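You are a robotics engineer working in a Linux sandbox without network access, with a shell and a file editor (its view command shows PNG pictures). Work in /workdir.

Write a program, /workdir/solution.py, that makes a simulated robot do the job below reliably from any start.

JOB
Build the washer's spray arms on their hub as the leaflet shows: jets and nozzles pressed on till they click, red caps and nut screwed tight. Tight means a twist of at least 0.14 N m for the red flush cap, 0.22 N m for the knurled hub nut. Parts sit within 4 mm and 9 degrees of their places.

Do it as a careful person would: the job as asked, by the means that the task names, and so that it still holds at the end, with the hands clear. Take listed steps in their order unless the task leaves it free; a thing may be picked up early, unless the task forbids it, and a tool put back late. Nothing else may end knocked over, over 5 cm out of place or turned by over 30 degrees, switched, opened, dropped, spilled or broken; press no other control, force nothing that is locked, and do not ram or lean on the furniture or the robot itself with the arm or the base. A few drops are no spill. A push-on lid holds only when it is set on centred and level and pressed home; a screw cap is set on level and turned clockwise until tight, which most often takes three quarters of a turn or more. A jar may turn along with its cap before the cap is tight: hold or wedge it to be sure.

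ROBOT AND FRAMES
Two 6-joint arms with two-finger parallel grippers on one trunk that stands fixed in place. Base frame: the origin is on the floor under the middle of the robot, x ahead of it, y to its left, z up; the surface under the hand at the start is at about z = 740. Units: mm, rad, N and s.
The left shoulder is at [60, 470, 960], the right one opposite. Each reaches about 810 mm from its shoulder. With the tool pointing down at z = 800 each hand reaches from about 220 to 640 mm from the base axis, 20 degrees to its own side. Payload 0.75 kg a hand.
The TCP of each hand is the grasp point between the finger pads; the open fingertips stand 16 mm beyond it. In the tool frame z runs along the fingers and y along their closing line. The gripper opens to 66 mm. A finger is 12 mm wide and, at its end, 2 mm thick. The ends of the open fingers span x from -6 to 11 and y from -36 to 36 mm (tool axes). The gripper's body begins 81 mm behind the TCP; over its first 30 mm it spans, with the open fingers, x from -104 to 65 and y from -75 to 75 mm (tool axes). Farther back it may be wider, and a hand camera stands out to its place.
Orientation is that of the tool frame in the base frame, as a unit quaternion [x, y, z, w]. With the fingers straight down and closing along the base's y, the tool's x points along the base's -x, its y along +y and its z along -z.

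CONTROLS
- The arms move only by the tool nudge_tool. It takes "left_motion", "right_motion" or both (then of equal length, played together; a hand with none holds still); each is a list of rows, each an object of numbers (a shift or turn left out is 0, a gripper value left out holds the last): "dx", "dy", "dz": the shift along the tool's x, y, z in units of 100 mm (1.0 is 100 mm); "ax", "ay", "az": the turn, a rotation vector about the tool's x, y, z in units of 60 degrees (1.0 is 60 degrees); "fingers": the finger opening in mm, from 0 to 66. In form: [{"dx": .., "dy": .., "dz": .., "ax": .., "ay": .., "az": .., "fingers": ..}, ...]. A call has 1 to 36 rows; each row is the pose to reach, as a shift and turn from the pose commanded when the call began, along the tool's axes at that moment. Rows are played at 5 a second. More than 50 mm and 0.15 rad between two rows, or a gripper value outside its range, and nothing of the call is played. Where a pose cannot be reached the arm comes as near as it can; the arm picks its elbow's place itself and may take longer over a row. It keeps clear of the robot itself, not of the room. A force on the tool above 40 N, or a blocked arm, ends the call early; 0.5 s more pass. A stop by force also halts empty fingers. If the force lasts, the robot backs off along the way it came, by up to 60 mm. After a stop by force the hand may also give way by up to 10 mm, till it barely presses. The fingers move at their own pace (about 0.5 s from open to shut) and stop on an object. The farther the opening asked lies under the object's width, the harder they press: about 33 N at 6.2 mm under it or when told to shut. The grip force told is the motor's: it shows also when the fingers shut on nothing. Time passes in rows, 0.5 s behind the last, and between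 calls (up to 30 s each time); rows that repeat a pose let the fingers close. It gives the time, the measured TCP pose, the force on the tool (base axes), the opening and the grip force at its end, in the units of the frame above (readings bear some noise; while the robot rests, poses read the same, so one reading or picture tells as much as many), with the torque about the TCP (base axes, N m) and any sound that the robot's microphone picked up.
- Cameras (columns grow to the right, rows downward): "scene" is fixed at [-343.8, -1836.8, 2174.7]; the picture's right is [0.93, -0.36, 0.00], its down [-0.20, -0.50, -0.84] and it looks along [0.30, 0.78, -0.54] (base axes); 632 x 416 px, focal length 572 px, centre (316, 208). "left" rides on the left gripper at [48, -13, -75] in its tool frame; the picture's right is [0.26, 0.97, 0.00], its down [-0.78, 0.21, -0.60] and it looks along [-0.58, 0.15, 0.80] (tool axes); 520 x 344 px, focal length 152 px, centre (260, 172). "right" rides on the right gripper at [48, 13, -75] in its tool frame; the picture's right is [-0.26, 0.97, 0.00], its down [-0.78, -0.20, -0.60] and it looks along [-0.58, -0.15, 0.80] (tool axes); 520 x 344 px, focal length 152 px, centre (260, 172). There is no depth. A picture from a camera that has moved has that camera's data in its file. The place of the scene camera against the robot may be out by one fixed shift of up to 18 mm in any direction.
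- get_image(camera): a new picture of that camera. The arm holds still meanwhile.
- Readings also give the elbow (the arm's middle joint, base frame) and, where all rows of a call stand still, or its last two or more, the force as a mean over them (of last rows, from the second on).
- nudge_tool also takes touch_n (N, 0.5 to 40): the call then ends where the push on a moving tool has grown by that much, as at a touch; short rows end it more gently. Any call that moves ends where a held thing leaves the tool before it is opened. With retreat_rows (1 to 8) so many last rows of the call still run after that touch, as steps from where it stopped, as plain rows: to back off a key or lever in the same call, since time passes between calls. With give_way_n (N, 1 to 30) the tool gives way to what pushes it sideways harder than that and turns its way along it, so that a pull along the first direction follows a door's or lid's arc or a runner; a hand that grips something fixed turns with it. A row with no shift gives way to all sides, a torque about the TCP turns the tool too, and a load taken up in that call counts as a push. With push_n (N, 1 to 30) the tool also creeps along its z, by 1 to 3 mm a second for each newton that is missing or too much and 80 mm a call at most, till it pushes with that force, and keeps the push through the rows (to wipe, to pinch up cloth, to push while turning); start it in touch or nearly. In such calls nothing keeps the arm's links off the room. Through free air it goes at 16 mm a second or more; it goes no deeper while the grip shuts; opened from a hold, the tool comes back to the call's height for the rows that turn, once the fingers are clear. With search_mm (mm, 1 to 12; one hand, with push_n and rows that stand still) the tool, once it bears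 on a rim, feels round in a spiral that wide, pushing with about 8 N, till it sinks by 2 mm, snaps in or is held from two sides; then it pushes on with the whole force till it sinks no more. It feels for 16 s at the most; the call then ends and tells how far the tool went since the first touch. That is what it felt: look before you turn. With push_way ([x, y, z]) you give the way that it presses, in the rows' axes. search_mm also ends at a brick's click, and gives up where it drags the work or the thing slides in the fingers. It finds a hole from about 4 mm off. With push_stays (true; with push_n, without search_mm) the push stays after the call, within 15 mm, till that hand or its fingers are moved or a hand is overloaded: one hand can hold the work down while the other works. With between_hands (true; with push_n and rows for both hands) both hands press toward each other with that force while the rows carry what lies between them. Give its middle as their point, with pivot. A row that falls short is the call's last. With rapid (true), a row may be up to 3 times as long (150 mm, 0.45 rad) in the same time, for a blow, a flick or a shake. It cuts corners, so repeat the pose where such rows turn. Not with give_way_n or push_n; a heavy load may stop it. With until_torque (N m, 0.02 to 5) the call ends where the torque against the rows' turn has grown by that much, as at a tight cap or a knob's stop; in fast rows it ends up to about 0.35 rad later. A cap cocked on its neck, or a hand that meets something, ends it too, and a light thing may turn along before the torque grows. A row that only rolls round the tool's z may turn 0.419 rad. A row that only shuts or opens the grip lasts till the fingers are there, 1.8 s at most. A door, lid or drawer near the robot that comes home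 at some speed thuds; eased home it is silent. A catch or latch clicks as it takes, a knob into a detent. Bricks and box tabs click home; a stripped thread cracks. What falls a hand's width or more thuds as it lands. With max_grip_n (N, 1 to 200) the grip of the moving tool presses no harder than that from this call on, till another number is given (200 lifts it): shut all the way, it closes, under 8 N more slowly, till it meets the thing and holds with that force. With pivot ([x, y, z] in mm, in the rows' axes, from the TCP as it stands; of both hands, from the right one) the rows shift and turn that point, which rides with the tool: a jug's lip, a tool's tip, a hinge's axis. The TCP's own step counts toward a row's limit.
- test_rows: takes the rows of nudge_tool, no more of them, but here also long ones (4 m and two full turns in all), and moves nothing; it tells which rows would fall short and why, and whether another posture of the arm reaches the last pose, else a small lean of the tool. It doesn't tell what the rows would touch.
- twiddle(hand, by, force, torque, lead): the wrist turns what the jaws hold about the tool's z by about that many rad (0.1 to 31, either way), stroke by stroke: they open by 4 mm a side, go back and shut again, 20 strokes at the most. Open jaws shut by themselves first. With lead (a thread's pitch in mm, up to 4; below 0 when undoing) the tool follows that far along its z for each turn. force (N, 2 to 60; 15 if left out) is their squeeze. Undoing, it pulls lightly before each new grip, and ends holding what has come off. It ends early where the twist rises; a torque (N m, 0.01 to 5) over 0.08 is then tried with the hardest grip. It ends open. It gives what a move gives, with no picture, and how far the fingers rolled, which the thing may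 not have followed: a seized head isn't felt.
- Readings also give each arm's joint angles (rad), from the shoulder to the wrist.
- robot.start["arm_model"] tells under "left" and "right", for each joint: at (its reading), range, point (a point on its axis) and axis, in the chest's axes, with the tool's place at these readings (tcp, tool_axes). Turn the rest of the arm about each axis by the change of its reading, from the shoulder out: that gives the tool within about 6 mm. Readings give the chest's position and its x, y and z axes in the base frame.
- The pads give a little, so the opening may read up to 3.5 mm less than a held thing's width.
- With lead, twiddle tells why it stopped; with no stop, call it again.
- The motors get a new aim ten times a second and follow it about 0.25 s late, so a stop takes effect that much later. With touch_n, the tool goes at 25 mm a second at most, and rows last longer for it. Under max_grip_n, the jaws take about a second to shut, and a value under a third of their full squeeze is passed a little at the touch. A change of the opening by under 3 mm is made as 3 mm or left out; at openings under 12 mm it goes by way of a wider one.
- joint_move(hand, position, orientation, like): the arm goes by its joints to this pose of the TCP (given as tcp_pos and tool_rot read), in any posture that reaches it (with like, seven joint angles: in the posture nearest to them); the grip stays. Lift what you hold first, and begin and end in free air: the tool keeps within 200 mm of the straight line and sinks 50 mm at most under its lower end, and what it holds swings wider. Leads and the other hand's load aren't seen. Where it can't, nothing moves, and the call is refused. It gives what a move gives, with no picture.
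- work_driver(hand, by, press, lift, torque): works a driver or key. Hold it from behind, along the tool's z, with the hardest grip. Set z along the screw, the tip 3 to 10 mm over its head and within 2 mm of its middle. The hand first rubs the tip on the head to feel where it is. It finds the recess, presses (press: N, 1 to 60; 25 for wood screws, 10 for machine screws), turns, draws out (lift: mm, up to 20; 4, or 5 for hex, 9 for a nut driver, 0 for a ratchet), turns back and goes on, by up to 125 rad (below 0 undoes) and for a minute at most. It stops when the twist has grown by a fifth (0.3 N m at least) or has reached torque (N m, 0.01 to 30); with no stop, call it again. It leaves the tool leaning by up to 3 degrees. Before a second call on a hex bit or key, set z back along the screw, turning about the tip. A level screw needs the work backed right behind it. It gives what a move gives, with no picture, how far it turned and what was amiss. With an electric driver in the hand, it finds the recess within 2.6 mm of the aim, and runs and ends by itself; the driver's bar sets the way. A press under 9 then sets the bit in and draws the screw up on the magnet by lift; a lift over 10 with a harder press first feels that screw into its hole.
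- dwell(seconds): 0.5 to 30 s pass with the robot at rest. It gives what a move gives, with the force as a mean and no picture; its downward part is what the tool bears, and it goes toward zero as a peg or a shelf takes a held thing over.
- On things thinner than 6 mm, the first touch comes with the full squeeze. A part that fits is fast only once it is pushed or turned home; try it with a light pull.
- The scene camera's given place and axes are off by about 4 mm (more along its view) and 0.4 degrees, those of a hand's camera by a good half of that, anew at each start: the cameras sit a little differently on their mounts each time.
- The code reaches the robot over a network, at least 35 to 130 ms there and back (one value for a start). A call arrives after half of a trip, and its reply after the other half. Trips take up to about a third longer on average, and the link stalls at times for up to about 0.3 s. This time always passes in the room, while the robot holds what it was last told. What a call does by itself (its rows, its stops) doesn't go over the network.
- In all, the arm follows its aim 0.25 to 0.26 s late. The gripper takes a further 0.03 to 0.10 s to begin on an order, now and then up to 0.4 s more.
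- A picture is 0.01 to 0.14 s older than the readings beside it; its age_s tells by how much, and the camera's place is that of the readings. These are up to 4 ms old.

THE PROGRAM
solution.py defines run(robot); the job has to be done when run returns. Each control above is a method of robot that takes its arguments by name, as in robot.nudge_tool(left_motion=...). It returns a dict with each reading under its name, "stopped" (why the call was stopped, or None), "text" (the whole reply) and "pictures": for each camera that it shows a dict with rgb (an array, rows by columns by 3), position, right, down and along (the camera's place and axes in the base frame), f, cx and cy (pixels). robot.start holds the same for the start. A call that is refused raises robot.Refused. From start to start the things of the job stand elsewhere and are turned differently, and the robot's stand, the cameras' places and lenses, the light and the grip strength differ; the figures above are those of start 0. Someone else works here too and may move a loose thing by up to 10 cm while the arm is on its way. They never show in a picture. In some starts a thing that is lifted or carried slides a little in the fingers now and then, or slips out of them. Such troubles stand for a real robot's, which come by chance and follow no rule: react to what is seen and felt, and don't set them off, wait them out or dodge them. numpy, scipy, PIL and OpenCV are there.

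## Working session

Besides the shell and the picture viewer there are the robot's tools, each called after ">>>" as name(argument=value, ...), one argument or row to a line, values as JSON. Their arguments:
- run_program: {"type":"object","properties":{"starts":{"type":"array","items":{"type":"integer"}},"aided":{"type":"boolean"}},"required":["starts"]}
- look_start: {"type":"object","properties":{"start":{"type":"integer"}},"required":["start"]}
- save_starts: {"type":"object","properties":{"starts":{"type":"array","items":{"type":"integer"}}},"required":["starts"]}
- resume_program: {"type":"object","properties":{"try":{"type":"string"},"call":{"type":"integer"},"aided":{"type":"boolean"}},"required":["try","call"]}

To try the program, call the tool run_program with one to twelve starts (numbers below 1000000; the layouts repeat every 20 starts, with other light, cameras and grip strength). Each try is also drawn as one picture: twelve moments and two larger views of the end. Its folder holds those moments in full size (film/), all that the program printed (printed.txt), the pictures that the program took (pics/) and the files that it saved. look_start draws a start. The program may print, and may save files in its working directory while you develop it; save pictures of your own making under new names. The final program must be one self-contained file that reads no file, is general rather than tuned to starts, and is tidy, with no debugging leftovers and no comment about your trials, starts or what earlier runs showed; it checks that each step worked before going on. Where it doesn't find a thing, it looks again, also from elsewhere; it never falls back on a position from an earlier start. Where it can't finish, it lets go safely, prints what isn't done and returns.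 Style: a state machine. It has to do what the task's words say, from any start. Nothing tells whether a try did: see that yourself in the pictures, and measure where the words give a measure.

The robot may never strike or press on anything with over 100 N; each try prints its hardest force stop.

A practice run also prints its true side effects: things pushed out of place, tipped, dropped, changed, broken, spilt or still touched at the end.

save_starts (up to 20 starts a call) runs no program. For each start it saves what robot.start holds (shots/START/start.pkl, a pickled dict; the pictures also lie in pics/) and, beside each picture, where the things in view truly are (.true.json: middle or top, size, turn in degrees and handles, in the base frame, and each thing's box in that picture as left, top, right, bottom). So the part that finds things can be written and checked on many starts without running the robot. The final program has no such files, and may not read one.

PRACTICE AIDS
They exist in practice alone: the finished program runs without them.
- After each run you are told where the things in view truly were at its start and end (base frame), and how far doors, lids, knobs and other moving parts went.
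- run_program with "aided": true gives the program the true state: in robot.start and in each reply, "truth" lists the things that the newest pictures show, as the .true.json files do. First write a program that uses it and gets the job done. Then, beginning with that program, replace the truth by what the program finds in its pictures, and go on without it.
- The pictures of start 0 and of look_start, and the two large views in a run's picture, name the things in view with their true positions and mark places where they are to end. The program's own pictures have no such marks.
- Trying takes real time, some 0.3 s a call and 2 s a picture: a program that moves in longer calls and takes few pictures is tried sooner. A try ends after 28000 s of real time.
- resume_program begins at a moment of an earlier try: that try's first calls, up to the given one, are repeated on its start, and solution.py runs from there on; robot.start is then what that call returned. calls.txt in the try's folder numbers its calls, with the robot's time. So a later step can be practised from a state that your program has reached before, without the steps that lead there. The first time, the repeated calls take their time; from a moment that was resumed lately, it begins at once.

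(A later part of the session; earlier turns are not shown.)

>>> run_program(
  starts=[55,56,57,58,60,61,62,63,64,67,70,74],
)

```text
start 55: the program ran to its end; ended at 2231 s after 1288 calls; force stops 0; side effects: none; picture: runs/045_start55/film.png
truly, at the start (base frame, mm): grey wash arm middle [520.0, 245.0, 756.0], turned 0.0 degrees; black rinse arm middle [360.0, -339.0, 752.0], turned -84.0 degrees; green spacer middle [507.0, -337.0, 753.0], turned 144.0 degrees; white thrust ring middle [433.0, 63.0, 744.0], turned -113.0 degrees; white thrust ring middle [432.0, 336.0, 744.0], turned 114.0 degrees; blue jet middle [515.0, 184.0, 749.0], turned -25.0 degrees; blue jet middle [531.0, 331.0, 749.0], turned -62.0 degrees; blue jet middle [363.0, 156.0, 749.0], turned -142.0 degrees; red flush cap middle [472.0, 440.0, 748.0], turned 81.0 degrees; yellow nozzle middle [388.0, -154.0, 748.0], turned 83.0 degrees; yellow nozzle middle [400.0, -41.0, 748.0], turned 13.0 degrees; yellow nozzle middle [515.0, -228.0, 748.0], turned 124.0 degrees; yellow nozzle middle [515.0, -178.0, 748.0], turned -23.0 degrees; yellow nozzle middle [513.0, -139.0, 748.0], turned 120.0 degrees; knurled hub nut middle [618.0, -297.0, 748.0], turned -27.0 degrees
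truly, at the end (base frame, mm): grey wash arm middle [520.0, 0.0, 795.0], turned -91.0 degrees; black rinse arm middle [520.0, 0.0, 841.0], turned 180.0 degrees; white thrust ring middle [519.0, 0.0, 849.0], turned 134.0 degrees; blue jet middle [521.0, 50.0, 812.0], turned 39.0 degrees; blue jet middle [520.0, -50.0, 812.0], turned -38.0 degrees; blue jet middle [521.0, 95.0, 812.0], turned -84.0 degrees; blue jet middle [519.0, -95.0, 812.0], turned -166.0 degrees; red flush cap middle [522.0, 153.0, 811.0], turned 50.0 degrees; red flush cap middle [519.0, -153.0, 811.0], turned 116.0 degrees; yellow nozzle middle [470.0, 0.0, 853.0], turned 151.0 degrees; yellow nozzle middle [570.0, 0.0, 853.0], turned 3.0 degrees; knurled hub nut middle [520.0, 0.0, 862.0], turned 9.0 degrees; red clip middle [450.0, -615.0, 752.0], turned -90.0 degrees; blue stacking post middle [520.0, -620.0, 775.0], turned -90.0 degrees; green divider middle [515.0, -686.0, 776.0], turned 0.0 degrees; blue stacking post middle [590.0, -620.0, 775.0], turned -90.0 degrees
The spray arms are built.

start 56: the program ran to its end; ended at 2050 s after 1307 calls; force stops 0; side effects: none; picture: runs/045_start56/film.png
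truly, at the start (base frame, mm): grey wash arm middle [512.0, 200.0, 756.0], turned 1.0 degrees; black rinse arm middle [444.0, -225.0, 752.0], turned -7.0 degrees; green spacer middle [466.0, -340.0, 753.0], turned -111.0 degrees; white thrust ring middle [442.0, 118.0, 744.0], turned 132.0 degrees; white thrust ring middle [343.0, 290.0, 744.0], turned -8.0 degrees; blue jet middle [640.0, 426.0, 749.0], turned -133.0 degrees; blue jet middle [585.0, 91.0, 749.0], turned -1.0 degrees; blue jet middle [621.0, 272.0, 749.0], turned -107.0 degrees; blue jet middle [350.0, 105.0, 749.0], turned -43.0 degrees; red flush cap middle [291.0, 417.0, 748.0], turned 78.0 degrees; red flush cap middle [431.0, 284.0, 748.0], turned 127.0 degrees; yellow nozzle middle [526.0, -110.0, 748.0], turned -33.0 degrees; yellow nozzle middle [312.0, -81.0, 748.0], turned 171.0 degrees; yellow nozzle middle [561.0, -13.0, 748.0], turned -12.0 degrees; yellow nozzle middle [301.0, 29.0, 748.0], turned -53.0 degrees; yellow nozzle middle [287.0, -396.0, 748.0], turned -90.0 degrees
truly, at the end (base frame, mm): grey wash arm middle [470.0, 0.0, 795.0], turned -91.0 degrees; black rinse arm middle [470.0, 0.0, 841.0], turned -1.0 degrees; white thrust ring middle [469.0, 0.0, 849.0], turned -62.0 degrees; blue jet middle [470.0, -50.0, 812.0], turned 150.0 degrees; blue jet middle [470.0, -95.0, 812.0], turned 11.0 degrees; blue jet middle [471.0, 95.0, 812.0], turned -129.0 degrees; blue jet middle [471.0, 50.0, 812.0], turned -35.0 degrees; red flush cap middle [469.0, -153.0, 811.0], turned -13.0 degrees; red flush cap middle [472.0, 153.0, 811.0], turned 116.0 degrees; yellow nozzle middle [600.0, -2.0, 854.0], turned 147.0 degrees; yellow nozzle middle [560.0, -2.0, 854.0], turned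 -31.0 degrees; yellow nozzle middle [520.0, -1.0, 854.0], turned 73.0 degrees; yellow nozzle middle [420.0, 0.0, 854.0], turned -74.0 degrees; knurled hub nut middle [470.0, 0.0, 862.0], turned 34.0 degrees; red clip middle [400.0, -615.0, 752.0], turned -90.0 degrees; blue stacking post middle [470.0, -620.0, 775.0], turned -90.0 degrees
wash arm: it is not seen sitting home
yellow nozzle: it stood on the rim
yellow nozzle: it stood on the rim
yellow nozzle: it stood on the rim
yellow nozzle: it did not click
yellow nozzle: it did not click
yellow nozzle: it did not click
yellow nozzle: it stood on the rim
yellow nozzle: it stood on the rim
The spray arms are built.

start 57: the program ran to its end; ended at 1990 s after 1220 calls; force stops 0; side effects: none; picture: runs/045_start57/film.png
truly, at the start (base frame, mm): grey wash arm middle [506.0, 331.0, 756.0], turned 8.0 degrees; black rinse arm middle [431.0, -178.0, 752.0], turned 1.0 degrees; green spacer middle [369.0, 23.0, 753.0], turned 82.0 degrees; white thrust ring middle [601.0, 12.0, 744.0], turned -55.0 degrees; white thrust ring middle [489.0, -104.0, 744.0], turned -108.0 degrees; blue jet middle [443.0, 461.0, 749.0], turned 109.0 degrees; blue jet middle [406.0, 213.0, 749.0], turned -9.0 degrees; blue jet middle [541.0, 165.0, 749.0], turned 24.0 degrees; blue jet middle [587.0, 182.0, 749.0], turned 111.0 degrees; red flush cap middle [497.0, 244.0, 748.0], turned -27.0 degrees; red flush cap middle [315.0, 487.0, 748.0], turned 86.0 degrees; yellow nozzle middle [672.0, -246.0, 748.0], turned 59.0 degrees; yellow nozzle middle [529.0, -54.0, 748.0], turned 84.0 degrees; yellow nozzle middle [440.0, -294.0, 748.0], turned 2.0 degrees; yellow nozzle middle [505.0, -373.0, 748.0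], turned -53.0 degrees; yellow nozzle middle [575.0, -60.0, 748.0], turned -54.0 degrees
truly, at the end (base frame, mm): grey wash arm middle [470.0, 50.0, 795.0], turned -90.0 degrees; black rinse arm middle [470.0, 50.0, 841.0], turned -180.0 degrees; green spacer middle [471.0, 50.0, 816.0], turned 75.0 degrees; white thrust ring middle [470.0, 50.0, 849.0], turned -75.0 degrees; blue jet middle [470.0, 100.0, 812.0], turned 37.0 degrees; blue jet middle [470.0, 145.0, 812.0], turned -25.0 degrees; blue jet middle [471.0, -45.0, 812.0], turned 85.0 degrees; blue jet middle [470.0, 0.0, 812.0], turned 47.0 degrees; red flush cap middle [471.0, -103.0, 811.0], turned -3.0 degrees; red flush cap middle [470.0, 203.0, 811.0], turned 47.0 degrees; yellow nozzle middle [420.0, 50.0, 854.0], turned 131.0 degrees; yellow nozzle middle [600.0, 51.0, 853.0], turned 23.0 degrees; yellow nozzle middle [560.0, 50.0, 854.0], turned -23.0 degrees; yellow nozzle middle [520.0, 50.0, 854.0], turned 105.0 degrees; knurled hub nut middle [470.0, 50.0, 862.0], turned 171.0 degrees; red clip middle [400.0, -565.0, 752.0], turned -90.0 degrees
wash arm: the yellow nozzle is not where it was
wash arm: it is not seen sitting home
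The spray arms are built.

start 58: the program ran to its end; ended at 2301 s after 1391 calls; force stops 0; side effects: none; picture: runs/045_start58/film.png
truly, at the start (base frame, mm): grey wash arm middle [548.0, 318.0, 756.0], turned -1.0 degrees; black rinse arm middle [580.0, -216.0, 752.0], turned 13.0 degrees; green spacer middle [387.0, -46.0, 753.0], turned -170.0 degrees; white thrust ring middle [711.0, 229.0, 744.0], turned -101.0 degrees; white thrust ring middle [368.0, 75.0, 744.0], turned -95.0 degrees; blue jet middle [653.0, 125.0, 749.0], turned 141.0 degrees; blue jet middle [367.0, 418.0, 749.0], turned 61.0 degrees; blue jet middle [545.0, 379.0, 749.0], turned -100.0 degrees; red flush cap middle [388.0, 233.0, 748.0], turned -22.0 degrees; red flush cap middle [450.0, 479.0, 748.0], turned 6.0 degrees; yellow nozzle middle [478.0, -52.0, 748.0], turned 62.0 degrees; yellow nozzle middle [347.0, -254.0, 748.0], turned 13.0 degrees; yellow nozzle middle [459.0, -119.0, 748.0], turned 143.0 degrees; yellow nozzle middle [648.0, -50.0, 748.0], turned 157.0 degrees; knurled hub nut middle [454.0, 201.0, 748.0], turned 32.0 degrees
truly, at the end (base frame, mm): grey wash arm middle [520.0, 50.0, 795.0], turned -90.0 degrees; black rinse arm middle [520.0, 50.0, 841.0], turned -179.0 degrees; green spacer middle [520.0, 50.0, 816.0], turned -170.0 degrees; white thrust ring middle [520.0, 51.0, 849.0], turned 23.0 degrees; blue jet middle [520.0, -45.0, 812.0], turned 123.0 degrees; blue jet middle [520.0, 0.0, 812.0], turned 103.0 degrees; blue jet middle [520.0, 100.0, 812.0], turned -140.0 degrees; red flush cap middle [521.0, -103.0, 811.0], turned -65.0 degrees; red flush cap middle [520.0, 203.0, 811.0], turned -25.0 degrees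; yellow nozzle middle [610.0, 51.0, 854.0], turned 37.0 degrees; yellow nozzle middle [470.0, 50.0, 854.0], turned -3.0 degrees; yellow nozzle middle [650.0, 51.0, 853.0], turned 164.0 degrees; yellow nozzle middle [570.0, 51.0, 853.0], turned 119.0 degrees; knurled hub nut middle [520.0, 50.0, 862.0], turned -25.0 degrees; red clip middle [450.0, -565.0, 752.0], turned -90.0 degrees; blue stacking post middle [520.0, -570.0, 775.0], turned -90.0 degrees
wash arm: it is not seen sitting home
The spray arms are built.

start 60: the program ran to its end; ended at 2005 s after 1221 calls; force stops 0; side effects: none; picture: runs/045_start60/film.png
truly, at the start (base frame, mm): grey wash arm middle [501.0, 338.0, 756.0], turned 1.0 degrees; black rinse arm middle [430.0, -178.0, 752.0], turned 0.0 degrees; green spacer middle [437.0, -243.0, 753.0], turned -52.0 degrees; white thrust ring middle [555.0, 261.0, 744.0], turned 20.0 degrees; white thrust ring middle [629.0, 213.0, 744.0], turned 131.0 degrees; blue jet middle [385.0, 593.0, 749.0], turned 18.0 degrees; blue jet middle [502.0, 415.0, 749.0], turned 17.0 degrees; blue jet middle [695.0, 466.0, 749.0], turned -66.0 degrees; blue jet middle [390.0, 462.0, 749.0], turned -26.0 degrees; red flush cap middle [331.0, 469.0, 748.0], turned -65.0 degrees; red flush cap middle [604.0, 432.0, 748.0], turned -29.0 degrees; yellow nozzle middle [425.0, -129.0, 748.0], turned 18.0 degrees; yellow nozzle middle [321.0, -24.0, 748.0], turned 177.0 degrees; yellow nozzle middle [548.0, -225.0, 748.0], turned -10.0 degrees; yellow nozzle middle [323.0, 143.0, 748.0], turned 46.0 degrees; yellow nozzle middle [372.0, 148.0, 748.0], turned -154.0 degrees
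truly, at the end (base frame, mm): grey wash arm middle [470.0, 100.0, 795.0], turned -90.0 degrees; black rinse arm middle [470.0, 100.0, 841.0], turned 180.0 degrees; green spacer middle [471.0, 100.0, 816.0], turned -42.0 degrees; white thrust ring middle [469.0, 100.0, 849.0], turned 47.0 degrees; blue jet middle [470.0, 150.0, 812.0], turned -69.0 degrees; blue jet middle [471.0, 50.0, 812.0], turned -66.0 degrees; blue jet middle [471.0, 5.0, 812.0], turned -121.0 degrees; blue jet middle [470.0, 195.0, 812.0], turned -63.0 degrees; red flush cap middle [472.0, -53.0, 811.0], turned -124.0 degrees; red flush cap middle [469.0, 253.0, 811.0], turned -52.0 degrees; yellow nozzle middle [600.0, 100.0, 854.0], turned 161.0 degrees; yellow nozzle middle [420.0, 100.0, 854.0], turned -9.0 degrees; yellow nozzle middle [520.0, 100.0, 854.0], turned 70.0 degrees; yellow nozzle middle [560.0, 100.0, 854.0], turned -114.0 degrees; knurled hub nut middle [470.0, 100.0, 862.0], turned 83.0 degrees; red clip middle [400.0, -515.0, 752.0], turned -90.0 degrees
red cap: the red cap is not where it was
yellow nozzle: it stood on the rim
yellow nozzle: it stood on the rim
yellow nozzle: it stood on the rim
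The spray arms are built.

start 61: the program ran to its end; ended at 1996 s after 976 calls; force stops 0; side effects: none; picture: runs/045_start61/film.png
truly, at the start (base frame, mm): grey wash arm middle [437.0, 306.0, 756.0], turned -1.0 degrees; black rinse arm middle [460.0, -231.0, 752.0], turned -14.0 degrees; green spacer middle [306.0, -10.0, 753.0], turned 120.0 degrees; white thrust ring middle [601.0, -19.0, 744.0], turned -166.0 degrees; white thrust ring middle [269.0, 162.0, 744.0], turned 145.0 degrees; blue jet middle [365.0, 196.0, 749.0], turned -1.0 degrees; blue jet middle [360.0, 399.0, 749.0], turned -67.0 degrees; blue jet middle [302.0, 429.0, 749.0], turned 138.0 degrees; red flush cap middle [603.0, 376.0, 748.0], turned -114.0 degrees; red flush cap middle [407.0, 506.0, 748.0], turned -67.0 degrees; yellow nozzle middle [285.0, -174.0, 748.0], turned -11.0 degrees; yellow nozzle middle [404.0, -343.0, 748.0], turned 163.0 degrees; yellow nozzle middle [290.0, -429.0, 748.0], turned 55.0 degrees; yellow nozzle middle [631.0, -134.0, 748.0], turned 4.0 degrees; yellow nozzle middle [437.0, 146.0, 748.0], turned 141.0 degrees; yellow nozzle middle [511.0, 45.0, 748.0], turned -99.0 degrees
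truly, at the end (base frame, mm): grey wash arm middle [461.0, 289.0, 766.0], turned 28.0 degrees; black rinse arm middle [460.0, -231.0, 752.0], turned -14.0 degrees; green spacer middle [306.0, -10.0, 753.0], turned 120.0 degrees; white thrust ring middle [601.0, -19.0, 744.0], turned -166.0 degrees; white thrust ring middle [421.0, 50.0, 774.0], turned 151.0 degrees; blue jet middle [522.0, 157.0, 749.0], turned -106.0 degrees; blue jet middle [365.0, 196.0, 749.0], turned -1.0 degrees; blue jet middle [360.0, 399.0, 749.0], turned -67.0 degrees; blue jet middle [302.0, 429.0, 749.0], turned 138.0 degrees; red flush cap middle [407.0, 506.0, 748.0], turned -67.0 degrees; yellow nozzle middle [285.0, -174.0, 748.0], turned -11.0 degrees; yellow nozzle middle [404.0, -343.0, 748.0], turned 163.0 degrees; yellow nozzle middle [290.0, -429.0, 748.0], turned 55.0 degrees; yellow nozzle middle [631.0, -134.0, 748.0], turned 4.0 degrees; yellow nozzle middle [511.0, 45.0, 748.0], turned -99.0 degrees; knurled hub nut middle [307.0, 94.0, 748.0], turned -5.0 degrees
wash arm: stopped in row 7 (left hand): the held thing left the tool
wash arm: it was not found again
wash arm: it was not found again
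wash arm: it was not found again
wash arm: it was not found again
wash arm: it was not found again
wash arm: it was not found again
wash arm: it was not found again
wash arm: it was not found again
wash arm: it was not found again
wash arm: it was not found again
wash arm: it was not found again
wash arm: it was not found again
wash arm: it was not found again
wash arm: it was not found again
Not done: wash arm, blue jet, blue jet, blue jet, blue jet, red cap, red cap, green spacer, rinse arm, yellow nozzle, yellow nozzle, yellow nozzle, yellow nozzle, yellow nozzle, yellow nozzle, white ring, hub nut

start 62: the program ran to its end; ended at 2285 s after 1355 calls; force stops 0; side effects: none; picture: runs/045_start62/film.png
truly, at the start (base frame, mm): grey wash arm middle [462.0, 221.0, 756.0], turned 5.0 degrees; black rinse arm middle [443.0, -259.0, 752.0], turned -14.0 degrees; green spacer middle [385.0, 142.0, 753.0], turned 96.0 degrees; white thrust ring middle [464.0, 398.0, 744.0], turned 47.0 degrees; white thrust ring middle [616.0, 135.0, 744.0], turned 77.0 degrees; blue jet middle [474.0, -172.0, 749.0], turned 102.0 degrees; blue jet middle [389.0, 362.0, 749.0], turned -146.0 degrees; blue jet middle [436.0, 298.0, 749.0], turned -53.0 degrees; blue jet middle [411.0, 55.0, 749.0], turned 126.0 degrees; red flush cap middle [528.0, 77.0, 748.0], turned -147.0 degrees; red flush cap middle [547.0, 345.0, 748.0], turned -171.0 degrees; yellow nozzle middle [311.0, -390.0, 748.0], turned -65.0 degrees; yellow nozzle middle [361.0, -37.0, 748.0], turned -99.0 degrees; yellow nozzle middle [355.0, -100.0, 748.0], turned 34.0 degrees; yellow nozzle middle [386.0, -154.0, 748.0], turned 43.0 degrees; knurled hub nut middle [365.0, -365.0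, 748.0], turned -17.0 degrees
truly, at the end (base frame, mm): grey wash arm middle [470.0, -50.0, 795.0], turned -90.0 degrees; black rinse arm middle [470.0, -50.0, 841.0], turned 0.0 degrees; green spacer middle [470.0, -50.0, 816.0], turned 106.0 degrees; white thrust ring middle [469.0, -50.0, 849.0], turned 50.0 degrees; blue jet middle [470.0, -100.0, 812.0], turned 146.0 degrees; blue jet middle [470.0, -145.0, 812.0], turned 145.0 degrees; blue jet middle [470.0, 45.0, 812.0], turned -74.0 degrees; blue jet middle [470.0, 0.0, 812.0], turned 98.0 degrees; red flush cap middle [470.0, 103.0, 811.0], turned -146.0 degrees; red flush cap middle [470.0, -203.0, 811.0], turned 107.0 degrees; yellow nozzle middle [420.0, -50.0, 854.0], turned -107.0 degrees; yellow nozzle middle [520.0, -49.0, 853.0], turned -6.0 degrees; yellow nozzle middle [600.0, -49.0, 853.0], turned 57.0 degrees; knurled hub nut middle [470.0, -50.0, 862.0], turned -56.0 degrees; red clip middle [400.0, -665.0, 752.0], turned -90.0 degrees; blue stacking post middle [470.0, -670.0, 775.0], turned -90.0 degrees
blue jet: the blue jet is not where it was
The spray arms are built.

start 63: the program ran to its end; ended at 1996 s after 1258 calls; force stops 0; side effects: none; picture: runs/045_start63/film.png
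truly, at the start (base frame, mm): grey wash arm middle [531.0, 257.0, 756.0], turned -6.0 degrees; black rinse arm middle [456.0, -233.0, 752.0], turned 178.0 degrees; green spacer middle [400.0, -137.0, 753.0], turned -148.0 degrees; white thrust ring middle [659.0, -65.0, 744.0], turned 34.0 degrees; white thrust ring middle [448.0, 141.0, 744.0], turned 172.0 degrees; blue jet middle [611.0, 113.0, 749.0], turned 3.0 degrees; blue jet middle [541.0, 112.0, 749.0], turned 164.0 degrees; blue jet middle [552.0, 54.0, 749.0], turned 141.0 degrees; blue jet middle [412.0, 371.0, 749.0], turned 19.0 degrees; red flush cap middle [609.0, 40.0, 748.0], turned -111.0 degrees; red flush cap middle [322.0, 263.0, 748.0], turned 34.0 degrees; yellow nozzle middle [455.0, -289.0, 748.0], turned -41.0 degrees; yellow nozzle middle [449.0, -334.0, 748.0], turned -159.0 degrees; yellow nozzle middle [641.0, -405.0, 748.0], turned -75.0 degrees; yellow nozzle middle [331.0, -397.0, 748.0], turned 35.0 degrees; yellow nozzle middle [526.0, -166.0, 748.0], turned 116.0 degrees
truly, at the end (base frame, mm): grey wash arm middle [470.0, 0.0, 795.0], turned -89.0 degrees; black rinse arm middle [470.0, 0.0, 841.0], turned 179.0 degrees; green spacer middle [470.0, 0.0, 816.0], turned -102.0 degrees; white thrust ring middle [471.0, 0.0, 849.0], turned -12.0 degrees; blue jet middle [471.0, -50.0, 812.0], turned -47.0 degrees; blue jet middle [471.0, -95.0, 812.0], turned -155.0 degrees; blue jet middle [470.0, 50.0, 812.0], turned 101.0 degrees; blue jet middle [469.0, 95.0, 812.0], turned -7.0 degrees; red flush cap middle [472.0, -153.0, 811.0], turned 170.0 degrees; red flush cap middle [469.0, 153.0, 811.0], turned 37.0 degrees; yellow nozzle middle [560.0, -1.0, 854.0], turned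 -28.0 degrees; yellow nozzle middle [600.0, -2.0, 854.0], turned -134.0 degrees; yellow nozzle middle [520.0, -1.0, 853.0], turned -80.0 degrees; yellow nozzle middle [380.0, 1.0, 854.0], turned 14.0 degrees; yellow nozzle middle [340.0, 1.0, 853.0], turned 171.0 degrees; yellow nozzle middle [420.0, 0.0, 853.0], turned 78.0 degrees
yellow nozzle: it did not click
hub nut: it does not go on
The spray arms are built.

start 64: the program ran to its end; ended at 1988 s after 1272 calls; force stops 0; side effects: none; picture: runs/045_start64/film.png
truly, at the start (base frame, mm): grey wash arm middle [470.0, 245.0, 756.0], turned 0.0 degrees; black rinse arm middle [480.0, -429.0, 752.0], turned -40.0 degrees; green spacer middle [478.0, -155.0, 753.0], turned 122.0 degrees; white thrust ring middle [358.0, -108.0, 744.0], turned -175.0 degrees; white thrust ring middle [277.0, 149.0, 744.0], turned 38.0 degrees; blue jet middle [367.0, 19.0, 749.0], turned -7.0 degrees; blue jet middle [423.0, 184.0, 749.0], turned -112.0 degrees; blue jet middle [473.0, 476.0, 749.0], turned -138.0 degrees; blue jet middle [359.0, -45.0, 749.0], turned 82.0 degrees; red flush cap middle [371.0, 402.0, 748.0], turned -99.0 degrees; red flush cap middle [628.0, 359.0, 748.0], turned -120.0 degrees; yellow nozzle middle [663.0, -67.0, 748.0], turned -17.0 degrees; yellow nozzle middle [514.0, -233.0, 748.0], turned -41.0 degrees; yellow nozzle middle [624.0, 71.0, 748.0], turned -60.0 degrees; yellow nozzle middle [372.0, -239.0, 748.0], turned -57.0 degrees; yellow nozzle middle [553.0, -264.0, 748.0], turned 104.0 degrees
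truly, at the end (base frame, mm): grey wash arm middle [470.0, 0.0, 795.0], turned -90.0 degrees; black rinse arm middle [470.0, 0.0, 841.0], turned 0.0 degrees; white thrust ring middle [471.0, 0.0, 849.0], turned -56.0 degrees; blue jet middle [470.0, -50.0, 812.0], turned -4.0 degrees; blue jet middle [470.0, -95.0, 812.0], turned -173.0 degrees; blue jet middle [470.0, 95.0, 812.0], turned -178.0 degrees; blue jet middle [470.0, 50.0, 812.0], turned 95.0 degrees; red flush cap middle [470.0, 153.0, 811.0], turned -125.0 degrees; red flush cap middle [470.0, -153.0, 811.0], turned 170.0 degrees; yellow nozzle middle [420.0, 0.0, 854.0], turned -16.0 degrees; yellow nozzle middle [600.0, 0.0, 854.0], turned -28.0 degrees; yellow nozzle middle [520.0, 0.0, 854.0], turned 154.0 degrees; yellow nozzle middle [560.0, 0.0, 853.0], turned 23.0 degrees; knurled hub nut middle [470.0, 0.0, 862.0], turned 91.0 degrees; red clip middle [400.0, -615.0, 752.0], turned -90.0 degrees; blue stacking post middle [470.0, -620.0, 775.0], turned -90.0 degrees
yellow nozzle: it did not click
The spray arms are built.

start 67: the program ran to its end; ended at 1950 s after 1208 calls; force stops 0; side effects: none; picture: runs/045_start67/film.png
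truly, at the start (base frame, mm): grey wash arm middle [458.0, 342.0, 756.0], turned 0.0 degrees; black rinse arm middle [613.0, -238.0, 752.0], turned 99.0 degrees; green spacer middle [501.0, -7.0, 753.0], turned 164.0 degrees; white thrust ring middle [564.0, 194.0, 744.0], turned 117.0 degrees; white thrust ring middle [595.0, 124.0, 744.0], turned -47.0 degrees; blue jet middle [463.0, 486.0, 749.0], turned 11.0 degrees; blue jet middle [382.0, 103.0, 749.0], turned -6.0 degrees; blue jet middle [368.0, 285.0, 749.0], turned -157.0 degrees; blue jet middle [417.0, 409.0, 749.0], turned 173.0 degrees; red flush cap middle [510.0, 483.0, 748.0], turned -138.0 degrees; red flush cap middle [630.0, 417.0, 748.0], turned 152.0 degrees; yellow nozzle middle [292.0, 194.0, 748.0], turned 131.0 degrees; yellow nozzle middle [341.0, -81.0, 748.0], turned 174.0 degrees; yellow nozzle middle [590.0, 28.0, 748.0], turned 3.0 degrees; yellow nozzle middle [395.0, -114.0, 748.0], turned 102.0 degrees; yellow nozzle middle [399.0, -30.0, 748.0], turned 40.0 degrees
truly, at the end (base frame, mm): grey wash arm middle [470.0, 100.0, 795.0], turned -90.0 degrees; black rinse arm middle [470.0, 100.0, 841.0], turned -179.0 degrees; green spacer middle [469.0, 100.0, 816.0], turned 157.0 degrees; white thrust ring middle [470.0, 101.0, 849.0], turned 150.0 degrees; blue jet middle [470.0, 150.0, 812.0], turned -59.0 degrees; blue jet middle [470.0, 50.0, 812.0], turned -63.0 degrees; blue jet middle [470.0, 5.0, 812.0], turned 141.0 degrees; blue jet middle [470.0, 195.0, 812.0], turned 134.0 degrees; red flush cap middle [470.0, 253.0, 811.0], turned -167.0 degrees; red flush cap middle [470.0, -53.0, 811.0], turned 78.0 degrees; yellow nozzle middle [420.0, 99.0, 853.0], turned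 109.0 degrees; yellow nozzle middle [560.0, 101.0, 854.0], turned -158.0 degrees; yellow nozzle middle [520.0, 100.0, 853.0], turned -14.0 degrees; yellow nozzle middle [600.0, 101.0, 854.0], turned 129.0 degrees; knurled hub nut middle [470.0, 100.0, 862.0], turned -29.0 degrees; red clip middle [400.0, -515.0, 752.0], turned -90.0 degrees
red cap: the red cap is not where it was
The spray arms are built.

start 70: the program ran to its end; ended at 2035 s after 1270 calls; force stops 0; side effects: none; picture: runs/045_start70/film.png
truly, at the start (base frame, mm): grey wash arm middle [449.0, 92.0, 756.0], turned 2.0 degrees; black rinse arm middle [587.0, -626.0, 752.0], turned -20.0 degrees; green spacer middle [587.0, 28.0, 753.0], turned 5.0 degrees; white thrust ring middle [540.0, -75.0, 744.0], turned 70.0 degrees; white thrust ring middle [585.0, -149.0, 744.0], turned 61.0 degrees; blue jet middle [575.0, 208.0, 749.0], turned -64.0 degrees; blue jet middle [463.0, 203.0, 749.0], turned 49.0 degrees; red flush cap middle [307.0, 190.0, 748.0], turned 36.0 degrees; red flush cap middle [415.0, 183.0, 748.0], turned 159.0 degrees; yellow nozzle middle [424.0, -348.0, 748.0], turned -163.0 degrees; yellow nozzle middle [459.0, -419.0, 748.0], turned 35.0 degrees; yellow nozzle middle [329.0, -325.0, 748.0], turned -148.0 degrees; yellow nozzle middle [384.0, -342.0, 748.0], turned -35.0 degrees; knurled hub nut middle [305.0, -166.0, 748.0], turned 122.0 degrees
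truly, at the end (base frame, mm): grey wash arm middle [470.0, -200.0, 795.0], turned -90.0 degrees; black rinse arm middle [470.0, -200.0, 841.0], turned -1.0 degrees; green spacer middle [471.0, -200.0, 816.0], turned -76.0 degrees; white thrust ring middle [470.0, -199.0, 849.0], turned -47.0 degrees; white thrust ring middle [471.0, -200.0, 774.0], turned 93.0 degrees; blue jet middle [470.0, -105.0, 812.0], turned -50.0 degrees; blue jet middle [471.0, -295.0, 812.0], turned -114.0 degrees; red flush cap middle [471.0, -353.0, 811.0], turned -29.0 degrees; yellow nozzle middle [380.0, -200.0, 854.0], turned -126.0 degrees; yellow nozzle middle [420.0, -200.0, 854.0], turned -161.0 degrees; yellow nozzle middle [340.0, -199.0, 854.0], turned -162.0 degrees; knurled hub nut middle [470.0, -200.0, 862.0], turned 158.0 degrees; blue tray middle [460.0, 570.0, 755.0], turned -90.0 degrees; red clip middle [400.0, -815.0, 752.0], turned -90.0 degrees; blue stacking post middle [470.0, -820.0, 775.0], turned -90.0 degrees; blue stacking post middle [540.0, -820.0, 775.0], turned -90.0 degrees
blue jet: the blue jet is not where it was
blue jet: it stood on the rim
red cap: it stood on the rim
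The spray arms are built.

start 74: the program ran to its end; ended at 2115 s after 1331 calls; force stops 0; side effects: none; picture: runs/045_start74/film.png
truly, at the start (base frame, mm): grey wash arm middle [486.0, 248.0, 756.0], turned -1.0 degrees; black rinse arm middle [487.0, -233.0, 752.0], turned 10.0 degrees; green spacer middle [575.0, -1.0, 753.0], turned 55.0 degrees; white thrust ring middle [418.0, 176.0, 744.0], turned 90.0 degrees; white thrust ring middle [601.0, -138.0, 744.0], turned 93.0 degrees; blue jet middle [581.0, 168.0, 749.0], turned 113.0 degrees; blue jet middle [382.0, 350.0, 749.0], turned -33.0 degrees; blue jet middle [537.0, 134.0, 749.0], turned -2.0 degrees; blue jet middle [570.0, 319.0, 749.0], turned -11.0 degrees; red flush cap middle [335.0, 46.0, 748.0], turned 176.0 degrees; red flush cap middle [621.0, 336.0, 748.0], turned 153.0 degrees; yellow nozzle middle [298.0, -323.0, 748.0], turned 66.0 degrees; yellow nozzle middle [489.0, -363.0, 748.0], turned -18.0 degrees; yellow nozzle middle [571.0, -50.0, 748.0], turned 95.0 degrees; yellow nozzle middle [531.0, -88.0, 748.0], turned 123.0 degrees; yellow nozzle middle [629.0, -33.0, 748.0], turned -175.0 degrees
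truly, at the end (base frame, mm): grey wash arm middle [470.0, 0.0, 795.0], turned -89.0 degrees; black rinse arm middle [470.0, 0.0, 841.0], turned 1.0 degrees; green spacer middle [471.0, 0.0, 816.0], turned 113.0 degrees; white thrust ring middle [471.0, 0.0, 849.0], turned 65.0 degrees; blue jet middle [471.0, -50.0, 812.0], turned 68.0 degrees; blue jet middle [469.0, 95.0, 812.0], turned -54.0 degrees; blue jet middle [471.0, -95.0, 812.0], turned 40.0 degrees; blue jet middle [470.0, 50.0, 812.0], turned -38.0 degrees; red flush cap middle [468.0, 153.0, 811.0], turned -163.0 degrees; red flush cap middle [472.0, -153.0, 811.0], turned 86.0 degrees; yellow nozzle middle [420.0, -1.0, 853.0], turned 28.0 degrees; yellow nozzle middle [600.0, 1.0, 854.0], turned 12.0 degrees; yellow nozzle middle [520.0, 0.0, 854.0], turned 53.0 degrees; yellow nozzle middle [560.0, 1.0, 853.0], turned 40.0 degrees; knurled hub nut middle [470.0, 0.0, 862.0], turned -18.0 degrees; red clip middle [400.0, -615.0, 752.0], turned -90.0 degrees
blue jet: the blue jet is not where it was
red cap: it stood on the rim
yellow nozzle: it stood on the rim
The spray arms are built.
```

```bash
cd /workdir && ls && wc -l src/*.py && ls runs | tail -20 && cat mk.sh
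```

```text
al.py
ba.py
ba2.py
cal1.py
cal2.py
ck.py
dv.py
e1.py
e2.py
e3.py
e4.py
ed.py
ev.py
ev2.py
fake.py
feas.py
fing.py
geo.py
ins.py
jb.py
kin.py
kp.py
lay.py
ld.py
ld2.py
ldg.py
lib0.py
lib1.py
lv.py
mk.sh
mkcases.py
mkres.py
mont.py
nl.py
nutcases.py
nutfit.py
old
orth.py
pics
pos.py
pos2.py
pr.py
pr28.py
proud.py
pv.py
rj.py
runs
rv.py
servo.py
short.py
shots
sj.py
sj2.py
sl.py
slips.py
so.py
solution.py
src
st.py
start0
sv2.py
t1.py
t2.py
tb.py
tb2.py
tilts.py
tp.py
tplan.py
tr.py
tt.py
tv.py
tv2.py
tv3.py
v
vis0.py
yw.py
   125 src/a_kin.py
   205 src/b_hand.py
   186 src/c_parts.py
   267 src/d_view.py
   198 src/e_survey.py
   165 src/f_plan.py
   794 src/g_job.py
    13 src/t_noise.py
    10 src/t_survey.py
    59 src/x_rec.py
  2022 total
043_start49
043_start50
043_start51
043_start52
043_start53
043_start54
043_start59
044_start50
045_start55
045_start56
045_start57
045_start58
045_start60
045_start61
045_start62
045_start63
045_start64
045_start67
045_start70
045_start74
#!/bin/sh
cd /workdir
cat src/a_kin.py src/b_hand.py src/c_parts.py src/d_view.py src/e_survey.py src/f_plan.py src/g_job.py > solution.py
[ "$1" = final ] || cat src/x_rec.py >> solution.py
python3 -c "import ast;ast.parse(open('solution.py').read())" && wc -l solution.py
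```

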